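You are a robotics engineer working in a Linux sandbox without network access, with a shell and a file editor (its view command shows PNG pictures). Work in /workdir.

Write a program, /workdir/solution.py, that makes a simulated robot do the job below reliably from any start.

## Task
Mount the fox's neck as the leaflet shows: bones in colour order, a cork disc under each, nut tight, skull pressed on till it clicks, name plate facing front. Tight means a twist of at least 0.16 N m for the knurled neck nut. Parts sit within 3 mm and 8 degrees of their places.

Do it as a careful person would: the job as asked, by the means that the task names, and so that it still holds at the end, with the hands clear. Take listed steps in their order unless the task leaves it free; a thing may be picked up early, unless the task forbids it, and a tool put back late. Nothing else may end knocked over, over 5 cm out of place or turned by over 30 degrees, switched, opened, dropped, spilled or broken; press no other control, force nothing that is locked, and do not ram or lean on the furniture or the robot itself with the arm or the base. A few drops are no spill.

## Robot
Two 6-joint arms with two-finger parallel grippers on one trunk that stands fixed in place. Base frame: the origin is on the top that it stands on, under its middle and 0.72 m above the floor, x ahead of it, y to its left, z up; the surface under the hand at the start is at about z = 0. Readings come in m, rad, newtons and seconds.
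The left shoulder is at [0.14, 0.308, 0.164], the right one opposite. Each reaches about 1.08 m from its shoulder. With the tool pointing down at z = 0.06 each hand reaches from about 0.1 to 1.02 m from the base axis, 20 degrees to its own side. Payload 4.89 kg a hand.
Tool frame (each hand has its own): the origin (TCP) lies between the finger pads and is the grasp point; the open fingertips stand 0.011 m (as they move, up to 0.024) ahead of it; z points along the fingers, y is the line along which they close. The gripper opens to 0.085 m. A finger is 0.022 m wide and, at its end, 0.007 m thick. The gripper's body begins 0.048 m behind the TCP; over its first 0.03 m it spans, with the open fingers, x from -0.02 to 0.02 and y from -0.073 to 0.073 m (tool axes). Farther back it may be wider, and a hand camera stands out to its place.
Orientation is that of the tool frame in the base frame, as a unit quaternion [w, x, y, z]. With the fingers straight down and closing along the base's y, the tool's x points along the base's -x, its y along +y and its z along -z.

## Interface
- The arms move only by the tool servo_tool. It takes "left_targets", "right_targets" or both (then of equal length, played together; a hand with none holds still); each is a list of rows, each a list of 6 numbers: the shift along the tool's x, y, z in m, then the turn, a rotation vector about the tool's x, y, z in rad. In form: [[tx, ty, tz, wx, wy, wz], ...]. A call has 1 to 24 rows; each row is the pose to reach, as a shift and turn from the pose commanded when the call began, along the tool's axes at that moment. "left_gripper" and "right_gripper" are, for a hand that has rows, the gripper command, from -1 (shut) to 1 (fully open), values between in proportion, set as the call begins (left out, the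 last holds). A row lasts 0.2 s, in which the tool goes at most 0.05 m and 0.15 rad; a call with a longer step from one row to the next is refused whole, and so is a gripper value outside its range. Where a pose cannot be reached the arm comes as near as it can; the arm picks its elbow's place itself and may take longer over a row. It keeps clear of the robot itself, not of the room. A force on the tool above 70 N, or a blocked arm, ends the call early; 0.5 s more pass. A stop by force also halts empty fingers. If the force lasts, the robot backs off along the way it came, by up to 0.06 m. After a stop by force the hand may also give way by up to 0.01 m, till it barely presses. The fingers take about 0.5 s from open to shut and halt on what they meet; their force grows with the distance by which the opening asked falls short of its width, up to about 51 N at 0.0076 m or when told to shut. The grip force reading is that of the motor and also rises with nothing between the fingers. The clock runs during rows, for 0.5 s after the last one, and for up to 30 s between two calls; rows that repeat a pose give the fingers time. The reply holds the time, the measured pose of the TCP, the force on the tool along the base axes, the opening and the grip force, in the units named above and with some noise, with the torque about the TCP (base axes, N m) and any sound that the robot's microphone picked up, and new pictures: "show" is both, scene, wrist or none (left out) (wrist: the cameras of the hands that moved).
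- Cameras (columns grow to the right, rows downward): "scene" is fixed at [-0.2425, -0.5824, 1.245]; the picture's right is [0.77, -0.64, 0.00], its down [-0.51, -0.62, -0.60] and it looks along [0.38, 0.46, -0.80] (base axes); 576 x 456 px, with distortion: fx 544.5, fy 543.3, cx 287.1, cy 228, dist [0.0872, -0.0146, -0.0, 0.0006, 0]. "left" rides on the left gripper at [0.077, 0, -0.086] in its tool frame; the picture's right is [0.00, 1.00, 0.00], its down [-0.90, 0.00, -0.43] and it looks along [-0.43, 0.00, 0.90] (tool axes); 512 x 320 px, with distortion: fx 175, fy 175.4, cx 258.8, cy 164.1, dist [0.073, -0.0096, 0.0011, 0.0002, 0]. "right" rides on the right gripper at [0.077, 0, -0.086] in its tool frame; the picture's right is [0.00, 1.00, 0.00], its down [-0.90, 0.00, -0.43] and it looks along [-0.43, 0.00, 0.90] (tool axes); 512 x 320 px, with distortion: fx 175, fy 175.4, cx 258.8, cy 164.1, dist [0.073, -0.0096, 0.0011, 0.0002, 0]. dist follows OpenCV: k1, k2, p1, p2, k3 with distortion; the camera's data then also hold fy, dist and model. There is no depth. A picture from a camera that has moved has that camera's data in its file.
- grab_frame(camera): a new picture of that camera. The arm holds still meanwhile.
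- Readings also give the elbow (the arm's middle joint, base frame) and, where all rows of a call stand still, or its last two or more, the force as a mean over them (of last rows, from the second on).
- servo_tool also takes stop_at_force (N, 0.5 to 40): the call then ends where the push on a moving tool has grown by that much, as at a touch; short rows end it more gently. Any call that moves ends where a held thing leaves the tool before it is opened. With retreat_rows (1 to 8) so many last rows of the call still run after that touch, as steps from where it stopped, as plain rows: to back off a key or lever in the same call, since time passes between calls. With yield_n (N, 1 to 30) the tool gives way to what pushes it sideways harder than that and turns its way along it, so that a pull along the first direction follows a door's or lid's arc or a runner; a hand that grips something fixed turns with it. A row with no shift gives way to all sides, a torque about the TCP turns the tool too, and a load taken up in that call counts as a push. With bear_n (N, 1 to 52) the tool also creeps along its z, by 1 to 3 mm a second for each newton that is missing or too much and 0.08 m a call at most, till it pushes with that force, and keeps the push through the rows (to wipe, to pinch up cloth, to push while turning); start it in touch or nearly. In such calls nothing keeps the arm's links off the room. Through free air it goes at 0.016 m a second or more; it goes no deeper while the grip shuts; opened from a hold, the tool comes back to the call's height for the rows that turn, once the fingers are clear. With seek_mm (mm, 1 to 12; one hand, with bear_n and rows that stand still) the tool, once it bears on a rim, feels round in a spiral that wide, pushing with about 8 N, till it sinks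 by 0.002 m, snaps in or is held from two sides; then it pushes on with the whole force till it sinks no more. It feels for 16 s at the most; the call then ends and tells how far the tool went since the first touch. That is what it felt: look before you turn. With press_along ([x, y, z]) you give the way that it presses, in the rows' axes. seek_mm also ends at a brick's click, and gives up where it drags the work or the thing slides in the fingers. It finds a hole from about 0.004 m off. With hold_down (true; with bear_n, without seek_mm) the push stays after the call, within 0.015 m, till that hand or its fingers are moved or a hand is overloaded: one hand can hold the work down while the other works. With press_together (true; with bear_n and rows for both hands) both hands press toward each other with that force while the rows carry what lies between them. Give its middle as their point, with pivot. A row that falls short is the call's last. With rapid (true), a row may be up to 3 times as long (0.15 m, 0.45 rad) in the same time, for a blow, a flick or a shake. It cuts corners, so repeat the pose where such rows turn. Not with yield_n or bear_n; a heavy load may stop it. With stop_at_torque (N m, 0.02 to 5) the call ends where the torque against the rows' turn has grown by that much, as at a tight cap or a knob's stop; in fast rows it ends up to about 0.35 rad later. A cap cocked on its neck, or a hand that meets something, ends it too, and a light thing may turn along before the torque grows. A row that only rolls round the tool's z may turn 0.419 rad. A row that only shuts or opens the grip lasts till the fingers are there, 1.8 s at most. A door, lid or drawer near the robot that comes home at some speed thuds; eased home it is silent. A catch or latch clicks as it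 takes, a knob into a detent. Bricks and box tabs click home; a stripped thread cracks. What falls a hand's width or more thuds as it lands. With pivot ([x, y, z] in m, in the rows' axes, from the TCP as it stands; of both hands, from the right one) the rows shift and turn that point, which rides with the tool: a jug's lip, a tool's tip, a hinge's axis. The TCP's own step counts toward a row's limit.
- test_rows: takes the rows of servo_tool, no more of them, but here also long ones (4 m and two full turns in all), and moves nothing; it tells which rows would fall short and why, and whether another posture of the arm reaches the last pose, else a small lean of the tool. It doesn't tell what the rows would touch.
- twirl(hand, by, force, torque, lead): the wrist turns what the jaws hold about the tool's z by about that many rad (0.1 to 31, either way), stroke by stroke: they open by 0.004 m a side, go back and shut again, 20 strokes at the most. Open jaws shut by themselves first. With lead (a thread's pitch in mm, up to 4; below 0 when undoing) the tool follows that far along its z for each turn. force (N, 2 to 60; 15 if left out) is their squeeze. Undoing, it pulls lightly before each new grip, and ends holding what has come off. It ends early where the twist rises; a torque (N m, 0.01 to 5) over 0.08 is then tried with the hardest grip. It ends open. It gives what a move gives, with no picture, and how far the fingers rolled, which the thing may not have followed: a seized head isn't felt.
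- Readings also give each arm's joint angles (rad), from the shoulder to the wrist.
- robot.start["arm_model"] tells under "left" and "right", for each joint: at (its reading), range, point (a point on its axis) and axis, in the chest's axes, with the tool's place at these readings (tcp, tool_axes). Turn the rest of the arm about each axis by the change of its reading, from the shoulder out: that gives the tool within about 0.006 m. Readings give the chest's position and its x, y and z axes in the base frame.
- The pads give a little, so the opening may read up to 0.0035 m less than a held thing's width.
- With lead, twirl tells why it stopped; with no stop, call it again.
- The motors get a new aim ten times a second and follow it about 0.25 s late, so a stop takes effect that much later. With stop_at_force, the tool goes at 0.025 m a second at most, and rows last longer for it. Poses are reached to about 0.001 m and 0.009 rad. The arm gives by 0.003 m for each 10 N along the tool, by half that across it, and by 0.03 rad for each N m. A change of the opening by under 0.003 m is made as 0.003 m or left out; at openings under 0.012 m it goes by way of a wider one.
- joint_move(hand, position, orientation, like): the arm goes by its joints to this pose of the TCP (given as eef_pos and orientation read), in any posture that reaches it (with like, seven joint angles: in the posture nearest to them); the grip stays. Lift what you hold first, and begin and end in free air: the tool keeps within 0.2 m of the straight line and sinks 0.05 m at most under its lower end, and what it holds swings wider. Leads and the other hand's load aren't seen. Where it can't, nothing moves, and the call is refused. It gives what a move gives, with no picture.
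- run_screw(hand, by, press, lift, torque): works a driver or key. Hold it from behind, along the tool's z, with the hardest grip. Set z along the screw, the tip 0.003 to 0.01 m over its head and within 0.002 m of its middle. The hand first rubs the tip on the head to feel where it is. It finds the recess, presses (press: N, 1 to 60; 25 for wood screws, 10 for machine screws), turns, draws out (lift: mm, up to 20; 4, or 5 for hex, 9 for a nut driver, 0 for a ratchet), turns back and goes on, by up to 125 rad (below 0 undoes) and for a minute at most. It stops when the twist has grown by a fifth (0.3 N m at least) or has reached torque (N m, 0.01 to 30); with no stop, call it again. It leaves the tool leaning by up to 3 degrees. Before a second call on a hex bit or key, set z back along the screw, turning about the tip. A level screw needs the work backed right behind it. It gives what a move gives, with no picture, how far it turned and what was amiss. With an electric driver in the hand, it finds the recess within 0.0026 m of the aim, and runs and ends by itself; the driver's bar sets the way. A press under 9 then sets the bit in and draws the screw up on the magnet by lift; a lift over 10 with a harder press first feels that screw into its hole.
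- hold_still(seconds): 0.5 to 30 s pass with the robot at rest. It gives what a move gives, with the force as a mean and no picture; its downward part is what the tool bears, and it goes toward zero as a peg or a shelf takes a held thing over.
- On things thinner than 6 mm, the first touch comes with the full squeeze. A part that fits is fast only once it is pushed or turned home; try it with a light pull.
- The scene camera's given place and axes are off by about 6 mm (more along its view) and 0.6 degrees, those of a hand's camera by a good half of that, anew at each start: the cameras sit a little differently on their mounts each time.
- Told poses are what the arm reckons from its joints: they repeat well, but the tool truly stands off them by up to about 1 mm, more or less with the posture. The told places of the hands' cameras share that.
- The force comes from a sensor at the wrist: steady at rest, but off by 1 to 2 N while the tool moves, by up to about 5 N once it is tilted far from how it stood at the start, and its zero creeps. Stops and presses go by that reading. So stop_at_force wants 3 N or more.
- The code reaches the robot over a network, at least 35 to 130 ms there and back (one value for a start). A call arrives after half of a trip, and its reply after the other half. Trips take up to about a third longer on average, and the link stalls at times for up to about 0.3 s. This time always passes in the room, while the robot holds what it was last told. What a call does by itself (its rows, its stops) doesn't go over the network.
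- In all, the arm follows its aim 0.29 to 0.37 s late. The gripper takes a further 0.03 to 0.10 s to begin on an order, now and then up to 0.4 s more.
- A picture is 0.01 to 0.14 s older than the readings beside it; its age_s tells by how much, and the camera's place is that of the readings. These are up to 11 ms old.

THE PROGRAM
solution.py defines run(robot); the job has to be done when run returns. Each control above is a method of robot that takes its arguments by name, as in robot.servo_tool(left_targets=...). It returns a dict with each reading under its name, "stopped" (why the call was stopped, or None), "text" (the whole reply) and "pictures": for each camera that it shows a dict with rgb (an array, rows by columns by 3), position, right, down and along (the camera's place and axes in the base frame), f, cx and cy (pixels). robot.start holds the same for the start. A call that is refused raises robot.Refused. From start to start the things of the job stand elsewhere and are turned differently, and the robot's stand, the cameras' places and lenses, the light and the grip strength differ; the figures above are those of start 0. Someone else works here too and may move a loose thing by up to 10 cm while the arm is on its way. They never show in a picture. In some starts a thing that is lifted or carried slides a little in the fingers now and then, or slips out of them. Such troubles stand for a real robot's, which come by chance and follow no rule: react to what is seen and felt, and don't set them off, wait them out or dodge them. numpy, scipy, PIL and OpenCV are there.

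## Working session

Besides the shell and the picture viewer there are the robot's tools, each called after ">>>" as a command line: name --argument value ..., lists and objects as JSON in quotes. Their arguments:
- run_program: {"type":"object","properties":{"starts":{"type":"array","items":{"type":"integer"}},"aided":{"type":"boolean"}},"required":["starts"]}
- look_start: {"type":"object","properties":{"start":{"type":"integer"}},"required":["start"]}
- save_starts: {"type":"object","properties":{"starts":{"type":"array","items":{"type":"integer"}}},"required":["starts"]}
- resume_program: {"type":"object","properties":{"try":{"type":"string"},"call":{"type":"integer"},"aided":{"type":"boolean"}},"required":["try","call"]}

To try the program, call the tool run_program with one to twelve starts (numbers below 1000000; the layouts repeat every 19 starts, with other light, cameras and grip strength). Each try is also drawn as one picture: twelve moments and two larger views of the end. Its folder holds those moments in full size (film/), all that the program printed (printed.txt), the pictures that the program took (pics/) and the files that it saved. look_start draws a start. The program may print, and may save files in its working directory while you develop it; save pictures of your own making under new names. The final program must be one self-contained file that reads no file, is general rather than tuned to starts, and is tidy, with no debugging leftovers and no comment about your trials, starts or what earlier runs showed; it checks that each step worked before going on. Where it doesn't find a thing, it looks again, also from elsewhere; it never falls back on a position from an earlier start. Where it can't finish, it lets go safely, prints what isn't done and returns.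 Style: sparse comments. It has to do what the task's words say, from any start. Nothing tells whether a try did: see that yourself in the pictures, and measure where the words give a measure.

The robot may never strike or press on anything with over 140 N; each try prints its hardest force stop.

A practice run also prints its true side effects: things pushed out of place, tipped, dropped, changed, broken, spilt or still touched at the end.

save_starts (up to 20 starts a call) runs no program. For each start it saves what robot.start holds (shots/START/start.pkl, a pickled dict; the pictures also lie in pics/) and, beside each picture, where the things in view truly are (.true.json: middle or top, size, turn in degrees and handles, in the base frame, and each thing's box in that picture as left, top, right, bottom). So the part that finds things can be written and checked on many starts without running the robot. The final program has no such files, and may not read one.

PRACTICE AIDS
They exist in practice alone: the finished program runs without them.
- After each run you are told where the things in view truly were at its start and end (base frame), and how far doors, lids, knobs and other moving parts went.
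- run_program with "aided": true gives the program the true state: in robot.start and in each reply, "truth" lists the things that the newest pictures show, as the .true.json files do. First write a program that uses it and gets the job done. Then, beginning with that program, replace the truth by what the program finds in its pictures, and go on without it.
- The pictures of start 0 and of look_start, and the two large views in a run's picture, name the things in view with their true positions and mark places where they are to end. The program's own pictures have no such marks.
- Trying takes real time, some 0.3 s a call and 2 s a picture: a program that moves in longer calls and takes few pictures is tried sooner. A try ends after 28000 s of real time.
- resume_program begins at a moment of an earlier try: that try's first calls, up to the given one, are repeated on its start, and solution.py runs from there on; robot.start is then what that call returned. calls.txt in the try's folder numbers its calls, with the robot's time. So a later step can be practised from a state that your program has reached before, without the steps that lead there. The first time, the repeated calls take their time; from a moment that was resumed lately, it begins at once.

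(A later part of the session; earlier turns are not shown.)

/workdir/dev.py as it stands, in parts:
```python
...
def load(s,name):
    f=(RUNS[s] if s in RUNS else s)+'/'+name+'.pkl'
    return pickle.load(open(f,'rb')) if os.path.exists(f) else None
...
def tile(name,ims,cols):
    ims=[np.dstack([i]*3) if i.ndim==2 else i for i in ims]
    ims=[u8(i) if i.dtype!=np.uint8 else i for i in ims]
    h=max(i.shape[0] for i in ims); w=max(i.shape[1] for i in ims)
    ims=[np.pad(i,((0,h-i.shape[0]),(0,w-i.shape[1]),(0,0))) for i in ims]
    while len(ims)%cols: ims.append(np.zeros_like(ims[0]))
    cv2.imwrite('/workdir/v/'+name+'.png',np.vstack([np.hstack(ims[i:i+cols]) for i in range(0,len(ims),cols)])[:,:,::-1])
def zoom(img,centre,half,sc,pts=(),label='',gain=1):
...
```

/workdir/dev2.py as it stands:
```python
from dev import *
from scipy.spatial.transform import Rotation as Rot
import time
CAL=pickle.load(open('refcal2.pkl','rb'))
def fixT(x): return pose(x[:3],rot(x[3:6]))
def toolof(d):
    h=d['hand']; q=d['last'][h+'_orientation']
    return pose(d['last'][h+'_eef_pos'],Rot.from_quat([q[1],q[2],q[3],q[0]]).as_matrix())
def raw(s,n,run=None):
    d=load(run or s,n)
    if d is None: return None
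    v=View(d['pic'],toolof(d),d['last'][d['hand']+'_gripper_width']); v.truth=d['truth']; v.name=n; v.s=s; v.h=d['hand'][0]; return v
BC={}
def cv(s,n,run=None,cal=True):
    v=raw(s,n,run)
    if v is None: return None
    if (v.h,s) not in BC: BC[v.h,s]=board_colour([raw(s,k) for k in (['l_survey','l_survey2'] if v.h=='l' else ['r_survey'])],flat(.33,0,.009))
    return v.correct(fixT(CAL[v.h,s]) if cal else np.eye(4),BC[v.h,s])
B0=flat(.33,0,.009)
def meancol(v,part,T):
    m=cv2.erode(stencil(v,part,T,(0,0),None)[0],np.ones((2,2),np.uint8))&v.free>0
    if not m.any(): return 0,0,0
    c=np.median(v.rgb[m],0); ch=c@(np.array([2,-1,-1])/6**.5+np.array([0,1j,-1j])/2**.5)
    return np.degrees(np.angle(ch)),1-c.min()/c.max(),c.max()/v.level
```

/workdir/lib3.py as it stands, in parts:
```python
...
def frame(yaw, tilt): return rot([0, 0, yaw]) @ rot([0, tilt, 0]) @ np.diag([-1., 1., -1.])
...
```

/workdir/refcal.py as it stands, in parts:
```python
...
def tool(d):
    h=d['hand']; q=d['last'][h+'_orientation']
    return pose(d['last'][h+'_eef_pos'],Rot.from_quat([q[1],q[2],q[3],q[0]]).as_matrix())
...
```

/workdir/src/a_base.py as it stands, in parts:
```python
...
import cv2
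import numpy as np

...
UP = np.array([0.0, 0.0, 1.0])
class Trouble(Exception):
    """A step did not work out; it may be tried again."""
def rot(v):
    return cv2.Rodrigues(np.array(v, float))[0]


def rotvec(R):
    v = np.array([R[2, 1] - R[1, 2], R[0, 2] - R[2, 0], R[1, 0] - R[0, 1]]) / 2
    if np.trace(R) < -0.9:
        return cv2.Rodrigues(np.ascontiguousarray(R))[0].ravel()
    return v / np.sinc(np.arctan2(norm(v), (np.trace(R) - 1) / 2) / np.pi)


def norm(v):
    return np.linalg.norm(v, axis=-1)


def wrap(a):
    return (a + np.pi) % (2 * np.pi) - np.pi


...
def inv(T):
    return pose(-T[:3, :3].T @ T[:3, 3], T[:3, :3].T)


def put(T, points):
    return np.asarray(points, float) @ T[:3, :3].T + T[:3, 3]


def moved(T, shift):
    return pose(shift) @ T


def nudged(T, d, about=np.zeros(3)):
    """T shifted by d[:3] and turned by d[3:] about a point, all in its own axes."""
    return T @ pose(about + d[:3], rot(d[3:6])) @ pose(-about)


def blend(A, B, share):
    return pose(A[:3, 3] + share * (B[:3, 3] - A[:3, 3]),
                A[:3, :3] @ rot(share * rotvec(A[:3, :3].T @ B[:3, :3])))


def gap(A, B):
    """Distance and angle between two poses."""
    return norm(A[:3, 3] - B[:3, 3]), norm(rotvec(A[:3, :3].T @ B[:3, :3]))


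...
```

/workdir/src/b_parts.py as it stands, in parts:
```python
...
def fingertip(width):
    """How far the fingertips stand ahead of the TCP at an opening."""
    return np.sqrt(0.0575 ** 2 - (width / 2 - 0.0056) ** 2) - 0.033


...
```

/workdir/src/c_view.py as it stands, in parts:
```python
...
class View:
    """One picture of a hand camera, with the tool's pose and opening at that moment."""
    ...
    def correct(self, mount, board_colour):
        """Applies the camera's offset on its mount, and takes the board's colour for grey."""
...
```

```bash
cd /workdir && cat > src/e_linkage.py <<'E'


# The arms' kinematics and the room they need.

def hand_axes(yaw, tilt):
    """Fingers down, leaning by tilt with the wrist toward yaw; the camera is then on top."""
    return rot((0, 0, yaw)) @ rot((0, tilt, 0)) @ np.diag([-1.0, 1.0, -1.0])


def angle(axis, u, v):
    return np.arctan2(axis @ np.cross(u, v), u @ v - (axis @ u) * (axis @ v))


def beads(a, b, radius, count):
    return np.c_[np.linspace(a, b, count), np.full(count, radius)]


def hand_balls(width):
    """Balls (x, y, z, radius) that cover the gripper and its camera, in the tool's frame."""
    end, y = fingertip(width), width / 2
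    half = [beads((x, y + 0.0035, end - 0.0035), (x, y + 0.0035, end - 0.03), 0.0035, 4) for x in (-0.0075, 0, 0.0075)]
    half += [beads((0, y + 0.009, end - 0.014), (0, y + 0.012, end - 0.032), 0.008, 3),
             beads((0, y + 0.018, end - 0.055), (0, 0.04, -0.075), 0.018, 3),
             beads((0, 0.016, -0.068), (-0.036, 0.014, -0.11), 0.02, 3),
             beads((0.085, 0.01, -0.092), (0.085, 0.01, -0.106), 0.011, 2),
             beads((0.064, 0.008, -0.1), (0.04, 0.008, -0.12), 0.018, 2)]
    half = np.concatenate(half)
    return np.r_[half, half * [1, -1, 1, 1], beads((0, 0, -0.1), (0, 0, -0.19), 0.04, 4)]


def part_balls(part):
    bounds = [(solid.min(0), solid.max(0)) for solid in part.solids]
    return np.array([[*(low + high) / 2, (high - low).max() / 2] for low, high in bounds])


def carried(T, balls):
    return np.c_[put(T, balls[:, :3]), balls[:, 3]]


def between(balls, others):
    return (norm(balls[:, None, :3] - others[:, :3]) - balls[:, None, 3] - others[:, 3]).min()


class Boxes:
    """Obstacles, as the bounding boxes of posed solids."""

    def __init__(self, shapes):
        frames, halves = [], []
        for T, solids in shapes:
            for solid in solids:
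                frames.append(inv(T @ pose((solid.min(0) + solid.max(0)) / 2)))
                halves.append(np.ptp(solid, axis=0) / 2)
        self.frames, self.halves = np.array(frames), np.array(halves)

    def distance(self, balls):
        local = (self.frames[:, :3, :3] @ balls[:, :3].T + self.frames[:, :3, 3:]).transpose(0, 2, 1)
        return (norm(np.maximum(np.abs(local) - self.halves[:, None], 0)) - balls[:, 3]).min()


class Linkage:
    """A six-joint arm whose second to fourth axes are parallel; it keeps the posture it starts in."""

    def __init__(self, model, chest):
        self.real = norm(np.array(model['axis'])) > 0.5
        self.zero = np.array(model['at'])[self.real]
        self.low, self.high = np.array(model['range'])[self.real].T
        axes = np.array(model['axis'])[self.real] @ chest[:3, :3].T
        self.axes = axes / norm(axes)[:, None]
        self.points = p = put(chest, np.array(model['point'])[self.real])
        self.tool = chest @ pose(model['tcp'], rot(rotvec(np.array(model['tool_axes']).T)))
        self.wrist = p[5] + self.axes[5] * ((p[4] - p[5]) @ self.axes[5])
        upper_end = p[2] + self.axes[1] * ((p[1] - p[2]) @ self.axes[1])
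        self.links = [beads(p[0] - 0.12 * UP, p[0], 0.07, 3), beads(p[1], upper_end, 0.06, 8),
                      np.r_[beads(p[2], p[3], 0.045, 9), [[*p[2], 0.07]]],
                      beads(p[3], p[4], 0.056, 3), beads(p[4], self.wrist, 0.056, 3)[1:]]

    def frames(self, q):
        T, frames = np.eye(4), []
        for axis, point, turn in zip(self.axes, self.points, q - self.zero):
            R = rot(axis * turn)
            T = T @ pose(point - R @ point, R)
            frames.append(T)
        return frames

    def forward(self, q):
        return self.frames(q)[-1] @ self.tool

    def jacobian(self, q, point):
        frames = self.frames(q)
        axes = np.array([T[:3, :3] @ axis for T, axis in zip(frames, self.axes)])
        points = np.array([put(T, p) for T, p in zip(frames, self.points)])
        return np.r_[np.cross(axes, point - points).T, axes.T]

    def inverse(self, T):
        """The joint angles for a tool pose, or None where it is out of reach."""
        a, p, n = self.axes, self.points, self.axes[1]
        D = T @ inv(self.tool)
        out, offset = put(D, self.wrist) - p[0], (self.wrist - p[0]) @ n
        ahead = np.cross(n, a[0]) * np.sign(np.cross(n, a[0]) @ (self.wrist - p[0]))
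        span = out @ out - (out @ a[0]) ** 2 - offset ** 2
        if span < 0.1 ** 2:
            return None
        base = angle(a[0], offset * n + np.sqrt(span) * ahead, out)
        D = pose(p[0], rot(-base * a[0])) @ pose(-p[0]) @ D
        last = D[:3, :3] @ a[5]
        fifth = np.cross(n, last) * np.sign(np.cross(n, a[5]) @ a[4])
        fifth /= max(norm(fifth), 1e-6)
        pitch = angle(n, a[4], fifth)
        goal = put(D, self.wrist) + rot(n * pitch) @ (p[3] - self.wrist)
        upper, fore, whole = (v - n * (v @ n) for v in (p[2] - p[1], p[3] - p[2], goal - p[1]))
        bend = (whole @ whole - upper @ upper - fore @ fore) / (2 * norm(upper) * norm(fore))
        if abs(bend) > 0.97:
            return None
        elbow = np.arccos(bend) * np.sign(angle(n, upper, fore)) - angle(n, upper, fore)
        shoulder = angle(n, upper + rot(n * elbow) @ fore, whole)
        q = self.zero + [base, shoulder, elbow * np.sign(a[2] @ n), (pitch - shoulder - elbow) * np.sign(a[3] @ n),
                         angle(fifth, rot(n * pitch) @ a[5], last), angle(last, fifth, D[:3, :3] @ a[4])]
        middle = (self.low + self.high) / 2
        q = middle + wrap(q - middle)
        return q if (q > self.low + 0.04).all() and (q < self.high - 0.04).all() else None

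    def balls(self, q, hand):
        frames = self.frames(q)
        return [carried(T, link) for T, link in zip(frames, self.links)] + [carried(frames[5] @ self.tool, hand)]

    def room(self, q, hand, boxes, other_arm):
        """The least distance from the moving parts of the arm to anything else."""
        links = self.balls(q, hand)
        moving = np.concatenate(links[1:])
        bulky = np.concatenate(links[2:5] + [links[5][:len(hand_balls(0.04))]])
        bulky = bulky[bulky[:, 3] > 0.01]
        return min(boxes.distance(moving), (bulky[:, 2] - bulky[:, 3]).min() - BOARD_TOP,
                   between(moving, other_arm) - 0.02, between(links[5], links[2]),
                   between(np.concatenate(links[4:]), np.concatenate(links[:2])) - 0.01)
E
cat > src/f_arm.py <<'E'


# Moving one arm.

OPEN = 0.085
JOINT_STEP = np.radians(0.1)
CAMERA = np.array([0.076, 0.0, -0.086])


def camera_at(point, yaw, tilt):
    return pose(point, hand_axes(yaw, tilt)) @ pose(-CAMERA)


class Slipped(Trouble):
    """The held part has left the fingers."""


class Arm:
    def __init__(self, cell, side):
        self.cell, self.side = cell, side
        chest = pose(cell.reply['chest position'], np.array(cell.reply['chest axes']).T)
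        self.linkage = Linkage(cell.reply['arm_model'][side], chest)
        self.aim, self.opening = self.pose, OPEN
        self.mount, self.board_colour = np.zeros(6), np.full(3, 0.4)
        self.part, self.in_hand = None, None
        self.plinth, self.rod_error = None, np.zeros(3)

    def reading(self, name):
        return np.array(self.cell.reply[f'{self.side}_{name}'], float)

    @property
    def pose(self):
        q = self.reading('orientation')
        return pose(self.reading('eef_pos'), Rotation.from_quat(np.roll(q, -1)).as_matrix())

    @property
    def joints(self):
        return self.reading('joint angles')[self.linkage.real]

    @property
    def force(self):
        return self.reading('mean force' if f'{self.side}_mean force' in self.cell.reply else 'contact_force')

    @property
    def part_pose(self):
        return self.pose @ self.in_hand

    def corrected(self, view):
        return view.correct(nudged(np.eye(4), self.mount), self.board_colour)

    def look(self):
        picture = self.cell.robot.grab_frame(camera=self.side)['pictures'][self.side]
        keep_view(self, picture)  #dbg
        return self.corrected(View(picture, self.pose, float(self.reading('gripper_width'))))

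    def send(self, poses, opening=None, **options):
        """One call of servo_tool. Returns why it was stopped, if it was."""
        steps = [inv(self.aim) @ T for T in poses]
        options[self.side + '_targets'] = [np.r_[T[:3, 3], rotvec(T[:3, :3])].tolist() for T in steps]
        if opening is not None:
            self.opening = float(np.clip(opening, 0, OPEN))
            options[self.side + '_gripper'] = 2 * self.opening / OPEN - 1
        reply = self.cell.reply = self.cell.robot.servo_tool(**options)
        self.aim = self.pose if reply['stopped'] or 'bear_n' in options else poses[-1]
        trace(self, poses, options)  #dbg
        if self.part and not self.has_part():
            self.part = None
            raise Slipped('the part slipped out of the fingers')
        return reply['stopped']

    def has_part(self):
        return 'left the tool' not in self.cell.reply['text'] and self.reading('gripper_width') > self.opening + 0.0015

    def follow(self, poses, opening=None, step=0.04, **options):
        """Goes through poses by straight lines; returns why it was stopped, if it was."""
        rows = []
        for A, B in zip([self.aim] + poses, poses):
            distance, turn = gap(A, B)
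            count = int(max(distance / step, turn / 0.125)) + 1
            rows += [blend(A, B, (i + 1) / count) for i in range(count)]
        rows.append(rows[-1])
        while rows:
            far = [gap(self.aim, T)[1] > 1.8 for T in rows[:24]] + [True]
            count = max(far.index(True), 1)
            stopped = self.send(rows[:count], opening, **options)
            if stopped:
                return stopped
            rows, opening = rows[count:], None
        return None

    def move(self, *poses, opening=None, step=0.04):
        """A move through free air."""
        stopped = self.follow(list(poses), opening, step)
        distance, turn = gap(self.pose, poses[-1])
        if stopped or distance > 0.012 or turn > 0.06:
            self.aim = self.pose
            raise Trouble(f'the {self.side} arm did not get where it should')
        self.aim = blend(self.aim, self.pose, 0.35)
        if distance > 0.002 or turn > 0.012:
            self.aim = self.pose
            self.follow([poses[-1]])

    def feel(self, shift, force, step=0.005):
        """A slow straight move that ends at a touch; returns whether it touched."""
        goal = moved(self.aim, shift)
        return bool(self.follow([goal], step=max(step, norm(shift) / 22), stop_at_force=force))

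    def grip(self, opening):
        self.send([self.aim] * 3, opening)

    def settle(self, part_pose):
        """Brings the held part to a pose more exactly, by whole steps of the joints' encoders."""
        choices = np.array(list(itertools.product((0, 1, -1, 2, -2), repeat=6)))
        weights = 1 / np.array([0.00015, 0.00015, 0.001, 0.005, 0.005, 0.008])
        for _ in range(3):
            now = self.part_pose
            error = np.r_[part_pose[:3, 3] - now[:3, 3], rotvec(part_pose[:3, :3] @ now[:3, :3].T)]
            note('settle', error * 1e3)  #dbg
            if norm(error[:2]) < 0.0003 and np.abs(error * weights)[2:].max() < 2:
                break
            J = self.linkage.jacobian(self.joints, now[:3, 3]) * JOINT_STEP
            steps = choices + np.round(np.linalg.solve(J, error))
            best = steps[np.argmin(norm((steps @ J.T - error) * weights) ** 2 + 0.3 * np.count_nonzero(steps, 1))]
            q = self.joints
            change = inv(self.linkage.forward(q)) @ self.linkage.forward(q + best * JOINT_STEP)
            self.follow([self.aim @ change])

    def balls(self, opening=None):
        balls = hand_balls(self.opening if opening is None else opening)
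        return np.r_[balls, carried(self.in_hand, part_balls(self.part))] if self.part else balls

    def measurer(self, without=None):
        """A function that tells how much room the arm has at some joint angles."""
        other = next(arm for arm in self.cell.arms if arm is not self)
        other_balls = np.concatenate(other.linkage.balls(other.joints, other.balls()))
        boxes = self.cell.scene.obstacles(without)
        return lambda q, balls: -1 if q is None else self.linkage.room(q, balls, boxes, other_balls)

    def travel(self, goal, opening=None):
        """Goes to a pose in free air, as directly as the things around allow."""
        room, balls = self.measurer(), self.balls(max(self.opening, opening or 0))
        first, last = self.joints, self.linkage.inverse(goal)
        if room(last, balls) < 0.001:
            raise Trouble(f'the {self.side} arm has no room at its goal')
        margin = min(0.02, room(first, balls) - 0.002, room(last, balls) - 0.002)
        for height in (0, 0.15, 0.22, 0.3, 0.36, 0.44):
            up, down = ([moved(T, UP * rise) for rise in np.linspace(0, max(height - T[2, 3], 0), 6)]
                        for T in (self.aim, goal))
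            lines = [self.linkage.inverse(T) for T in up[1:] + down[::-1]]
            if any(q is None for q in lines):
                continue
            sweep = np.linspace(lines[4], lines[5], int(np.abs(lines[5] - lines[4]).max() / 0.04) + 2)
            if all(room(q, balls) >= margin for q in itertools.chain(sweep[::-1], lines)):
                return self.move(up[-1], *self.strides(sweep), down[-1], goal, opening=opening)
        raise Trouble(f'the {self.side} arm finds no free way')

    def strides(self, sweep):
        """Tool poses along a sweep of the joints, each about one row from the last."""
        poses = [self.linkage.forward(q) for q in sweep]
        costs = [max(d / 0.039, t / 0.12) for d, t in (gap(A, B) for A, B in zip(poses, poses[1:]))]
        ends = np.r_[0, np.cumsum(costs)]
        at = np.interp(np.linspace(0, ends[-1], int(ends[-1] * 1.05) + 2)[1:-1], ends, np.linspace(0, 1, len(ends)))
        return [self.linkage.forward(sweep[0] + share * (sweep[-1] - sweep[0])) for share in at]
E
sed -i 's/^import numpy as np$/import numpy as np\nfrom scipy.spatial.transform import Rotation/' src/a_base.py
cat > src/a_debug.py <<'E'
import pickle, time  #dbg
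np.set_printoptions(precision=1, suppress=True, linewidth=200)  #dbg
LOG = []  #dbg
def note(*a):  #dbg
    with open('log.txt', 'a') as f: print(*a, file=f)  #dbg
def keep_view(arm, picture):  #dbg
    LOG.append(0); last = {k: v for k, v in arm.cell.reply.items() if k not in ('pictures', 'arm_model')}  #dbg
    state = dict(mount=arm.mount, colour=arm.board_colour, part=arm.part and arm.part.name, in_hand=arm.in_hand, plinth=arm.plinth)  #dbg
    pickle.dump(dict(pic=picture, hand=arm.side, last=last, truth=None, **state), open('v%03d.pkl' % len(LOG), 'wb'))  #dbg
    note('   view v%03d' % len(LOG))  #dbg
def trace(arm, poses, options):  #dbg
    o = arm.cell.reply; T = arm.pose  #dbg
    extra = [l[:230] for l in o['text'].split('\n') if not l.startswith(('left', 'right', 'chest', 'time_s'))]  #dbg
    opt = {k: v for k, v in options.items() if 'targets' not in k and 'gripper' not in k}  #dbg
    note('%6.1f' % o['time_s'], arm.side[0], len(poses), 'P' if arm.part else 'T', (arm.part_pose if arm.part else T)[:3, 3] * 1e3, 'e', (T[:3, 3] - poses[-1][:3, 3]) * 1e3 if poses else '', 'F', arm.force, 'w %.1f' % (arm.reading('gripper_width') * 1e3), *opt.values(), *extra)  #dbg
E
cat > t.py <<'E'
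from dev2 import *
st=pickle.load(open('shots/3/start.pkl','rb'))
chest=pose(st['chest position'],np.array(st['chest axes']).T)
rng=np.random.default_rng(0)
for side in ('left','right'):
    L=Linkage(st['arm_model'][side],chest); E=[]
    print(gap(L.forward(L.zero),toolof(dict(hand=side,last=st))))
    for i in range(300):
        T=pose(rng.uniform([.15,-.45,.02],[.5,.45,.4]),hand_axes(rng.uniform(-3.14,3.14),rng.uniform(0,.9)))
        q=L.inverse(T)
        if q is not None: E.append(gap(L.forward(q),T))
    print(side,len(E),np.max(E,0)*1e3)
    for n in (['l_rod0','l_disc3','l_plate_in','l_skull_on'] if side=='left' else ['r_rod0','r_red','r_rodb0','r_nut_grip']):
        d=load(0,n); q=np.array(d['last'][side+'_joint angles'])[L.real]
        print(n,np.array(gap(L.forward(q),toolof(d)))*1e3,(L.inverse(toolof(d))-q)*1e3)
E
python3 t.py
```

```text
(np.float64(0.0001684015890660923), np.float64(0.0007550910326515817))
left 255 [0.04 0.05]
l_rod0 [0.43 2.02] [-0.08  0.13  0.45  1.1   1.2   1.86]
l_disc3 [0.59 1.96] [ 0.78  0.93 -1.89 -0.52  1.36  0.59]
l_plate_in [0.45 1.05] [ 1.3   0.4   0.12 -0.17  0.75  1.31]
l_skull_on [0.59 2.87] [ 0.5   1.67 -0.42 -0.83  1.9   0.85]
(np.float64(0.00014640619249196878), np.float64(0.0006999999091511764))
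right 259 [0.02 0.06]
r_rod0 [0.41 1.75] [0.27 0.07 0.89 0.01 0.11 1.95]
r_red [0.16 0.88] [ 0.44  0.37 -0.54 -0.74 -0.05 -0.23]
r_rodb0 [0.36 2.21] [-0.03  0.54 -1.21 -2.66  0.82  0.04]
r_nut_grip [0.83 3.25] [-1.52 -0.3   0.14  1.55 -1.07  1.07]
```

```bash
cd /workdir && grep -h -i -A1 "twirl\|rolled\|seek" runs/00[5678]*/printed.txt runs/011*/printed.txt | cut -c1-620 | awk '!s[substr($0,1,30)]++' | head -24; grep -h "twirl\|seek" runs/00[678]*/calls.txt | cut -c1-200 | head -12; grep -h "STOP" runs/011*/printed.txt runs/012_start0/printed.txt | cut -c1-300 | head -5
```

```text
  68.8 r twirl [0.3002 0.0801 0.266 ] e [0. 0. 0.] [0. 0. 0.] F [-0.8, 0.4, 0.0] T [-0.08, -0.11, -0.01] w 0.0 36.8 ['fingers rolled: 1.745', 'strokes: 2', 'stopped: the grip shut on nothing']
   truth slate plinth [0.29, 0.11, 0.126] -90.0 0 [0.009, 0.242]
  71.3 r twirl [0.3002 0.0801 0.266 ] e [0. 0. 0.] [0. 0. 0.] F [-0.8, 0.4, 0.4] T [-0.08, -0.12, 0.0] w 0.0 36.5 ['fingers rolled: 0.0', 'strokes: 0', 'stopped: the jaws are shut, and hold nothing']
  73.7 r twirl [0.3002 0.0801 0.266 ] e [0. 0. 0.] [0. 0. 0.] F [-0.7, 0.6, 0.2] T [-0.1, -0.1, -0.01] w 0.0 37.1 ['fingers rolled: 0.0', 'strokes: 0', 'stopped: the jaws are shut, and hold nothing']
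  76.2 r twirl [0.3002 0.0801 0.266 ] e [0. 0. 0.] [0. 0. 0.] F [-1.1, 0.5, 0.2] T [-0.08, -0.16, 0.0] w 0.0 37.0 ['fingers rolled: 0.0', 'strokes: 0', 'stopped: the jaws are shut, and hold nothing']
--
  52.2 r twirl yaw 0.01 [0.3001 0.0796 0.2507] e [0. 0. 0.] [0. 0. 0.] F [0.7, 0.6, 0.1] T [-0.08, 0.1, 0.0] w 0.0389 0.1 ['fingers rolled: 6.283', 'strokes: 4']
  80.9 r twirl yaw 0.01 [0.3    0.0794 0.2495] e [0. 0. 0.] [0. 0. 0.] F [-0.3, 0.4, -0.3] T [-0.07, -0.04, -0.02] w 0.0389 0.1 ['fingers rolled: 6.283', 'strokes: 4']
 110.1 r twirl yaw 0.01 [0.3003 0.0796 0.2484] e [0. 0. 0.] [0. 0. 0.] F [0.0, 0.4, -0.5] T [-0.07, 0.0, -0.01] w 0.0389 0.0 ['fingers rolled: 6.283', 'strokes: 4']
 141.3 r twirl yaw 0.02 [0.3    0.0797 0.2469] e [0. 0. 0.] [0. 0. 0.] F [0.1, -0.1, 0.2] T [-0.03, 0.03, -0.02] w 0.0384 0.0 ['fingers rolled: 6.283', 'strokes: 4']
 200.2 r seek [0.2999 0.0797 0.2516] [-0.9971 -0.0016] F [0.5 0.4 1.2] w 0.0249 46.3 the right tool went since the first touch: [0.0001, -0.0003, 0.0] stopped in row 3 (right hand): it sank and bears again, or is held from two sides; the commanded pose is now the measured one
['the right tool went since the first touch: [0.0001, -0.0003, 0.0]', 'stopped in row 3 (right hand): it sank and bears again, or is held from two sides; the commanded pose is now the measured one']
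 252.9 l seek [0.2929 0.0955 0.2311] [-1.5762  0.0311] F [ 0.2 -0.1 -0.4] w 0.0 37.2 the left tool went since the first touch: [-0.007, 0.0067, -0.052] heard: thud stopped in row 3 (left hand): the held thing left the tool; the commanded pose is now the measured one
['the left tool went since the first touch: [-0.007, 0.0067, -0.052]', 'heard: thud', 'stopped in row 3 (left hand): the held thing left the tool; the commanded pose is now the measured one']
35 68.8 s twirl
37 71.3 s twirl
39 73.7 s twirl
41 76.2 s twirl
14 52.2 s twirl
16 80.9 s twirl
18 110.1 s twirl
20 141.3 s twirl
  26.5 l STOP None [0.2801 0.2749 0.0229] [0.6067 0.8693] F [ 0.8 -0.2  2. ] w 0.0403 0.0 stopped in row 12 (left hand): the force on the tool changed by as much as was asked; the commanded pose now lies on the row's line, as far along as t
  39.5 l STOP None [0.2805 0.2754 0.0239] [0.5967 0.8692] F [0.9 0.3 0.7] w 0.0227 17.3 stopped in row 5 (left hand): the force on the tool changed by as much as was asked; the commanded pose now lies on the row's line, as far along as th
```

```bash
cd /workdir && grep "STOP" runs/01[12]*/printed.txt | cut -c1-135; head -8 runs/011_start8/printed.txt | cut -c1-330; ls runs/009_start0/film; cat runs/009_start0/film/*.json 2>/dev/null | head -c 600
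```

```text
runs/011_start8/printed.txt:  26.5 l STOP None [0.2801 0.2749 0.0229] [0.6067 0.8693] F [ 0.8 -0.2  2. ] w 0.0403 0.0 stopped in row 12
runs/011_start8/printed.txt:  39.5 l STOP None [0.2805 0.2754 0.0239] [0.5967 0.8692] F [0.9 0.3 0.7] w 0.0227 17.3 stopped in row 5 (l
runs/012_start2/printed.txt: 183.2 r STOP nut [0.4397 0.     0.042 ] [-1.0006  0.0035] F [-0.2 -0.2  1. ] w 0.0454 0.1 stopped in row 1
runs/012_start2/printed.txt: 208.2 l STOP None [0.4293 0.1414 0.1786] [-1.5694 -0.    ] F [-0.7 -0.7 -0.6] w 0.0 35.1 stopped in row 5 
runs/012_start4/printed.txt: 172.1 r STOP nut [0.4404 0.     0.0442] [-1.006  -0.0025] F [-0.1  0.7  1.2] w 0.0452 0.1 stopped in row 9
runs/012_start7/printed.txt: 197.0 l STOP skull [0.4288 0.1403 0.0632] [-1.5708  0.    ] F [ 0.5 -0.4  0.1] w 0.0701 0.3 stopped in row
runs/012_start7/printed.txt: 200.5 l STOP None [0.4296 0.1421 0.1637] [-1.5694 -0.0014] F [0.4 0.6 0.2] w 0.0 0.0 stopped in row 4 (lef
   truth wooden collar [0.425, 0.326, 0.018] 5.0 0 [0.009, 0.027]
  26.5 l STOP None [0.2801 0.2749 0.0229] [0.6067 0.8693] F [ 0.8 -0.2  2. ] w 0.0403 0.0 stopped in row 12 (left hand): the force on the tool changed by as much as was asked; the commanded pose now lies on the row's line, as far along as t
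  28.3 l grip 0.0180 [0.2805 0.2751 0.0237] [0.6062 0.867 ] F [2.2 1.9 7.1] w 0.0227 18.3
   truth cork disc [0.3, 0.08, 0.257] -67.0 0 [0.255, 0.259]
  39.5 l STOP None [0.2805 0.2754 0.0239] [0.5967 0.8692] F [0.9 0.3 0.7] w 0.0227 17.3 stopped in row 5 (left hand): the force on the tool changed by as much as was asked; the commanded pose now lies on the row's line, as far along as th
  41.5 l grip 0.0400 [0.2804 0.2754 0.0239] [0.5967 0.8692] F [0.7 0.4 0.3] w 0.0395 0.0
  44.9 l grip 0.0850 [0.2804 0.2753 0.0998] [0.5967 0.8692] F [0.6 0.1 0.4] w 0.0848 0.0
  88.6 l at [0.1916 0.1214 0.054 ] [-1.5708  0.0014] F [ 0.1 -0.1 -0.2] w 0.0305 0.1
00_0s.png
01_23s.png
02_61s.png
03_84s.png
04_126s.png
05_167s.png
06_237s.png
07_295s.png
08_409s.png
09_505s.png
10_660s.png
11_712s.png
```

```bash
cd /workdir && python3 -c "
from dev2 import *
ims=[]
for s in (8,0):
    v=cv(s,'l_disc3'); print(v.tool[:3,3],v.width,[ (t['name'],t['centre']) for t in v.truth if 'disc' in t['name'] or 'collar' in t['name']][:9])
    ims.append(zoom(v.rgb,(256,160),(256,160),1.5,gain=1.3))
f=sorted(glob.glob('runs/011_start8/film/*.png')); print(f)
ims.append(cv2.resize(cv2.imread(f[1])[:,:,::-1][60:300,90:474],None,fx=2,fy=2,interpolation=cv2.INTER_CUBIC))
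ims.append(cv2.resize(cv2.imread('runs/009_start0/film/03_84s.png')[:,:,::-1][60:300,90:474],None,fx=2,fy=2,interpolation=cv2.INTER_CUBIC))
tile('a',ims,2)
"
```

```text
[0.28 0.28 0.03] 0.0403 [('wooden collar', [0.425, 0.326, 0.018]), ('cork disc', [0.22, 0.275, 0.02]), ('cork disc', [0.22, 0.335, 0.02]), ('cork disc', [0.22, 0.395, 0.02]), ('cork disc', [0.28, 0.275, 0.02]), ('cork disc', [0.28, 0.335, 0.02])]
[0.29 0.28 0.04] 0.0403 [('wooden collar', [0.363, 0.394, 0.018]), ('cork disc', [0.22, 0.275, 0.02]), ('cork disc', [0.22, 0.335, 0.02]), ('cork disc', [0.22, 0.395, 0.02]), ('cork disc', [0.28, 0.275, 0.02]), ('cork disc', [0.28, 0.335, 0.02]), ('cork disc', [0.28, 0.395, 0.02]), ('cork disc', [0.34, 0.275, 0.02])]
['runs/011_start8/film/00_0s.png', 'runs/011_start8/film/01_19s.png', 'runs/011_start8/film/02_39s.png', 'runs/011_start8/film/03_57s.png', 'runs/011_start8/film/04_75s.png', 'runs/011_start8/film/05_94s.png', 'runs/011_start8/film/06_111s.png', 'runs/011_start8/film/07_131s.png', 'runs/011_start8/film/08_158s.png', 'runs/011_start8/film/09_189s.png', 'runs/011_start8/film/10_226s.png', 'runs/011_start8/film/11_257s.png']
```

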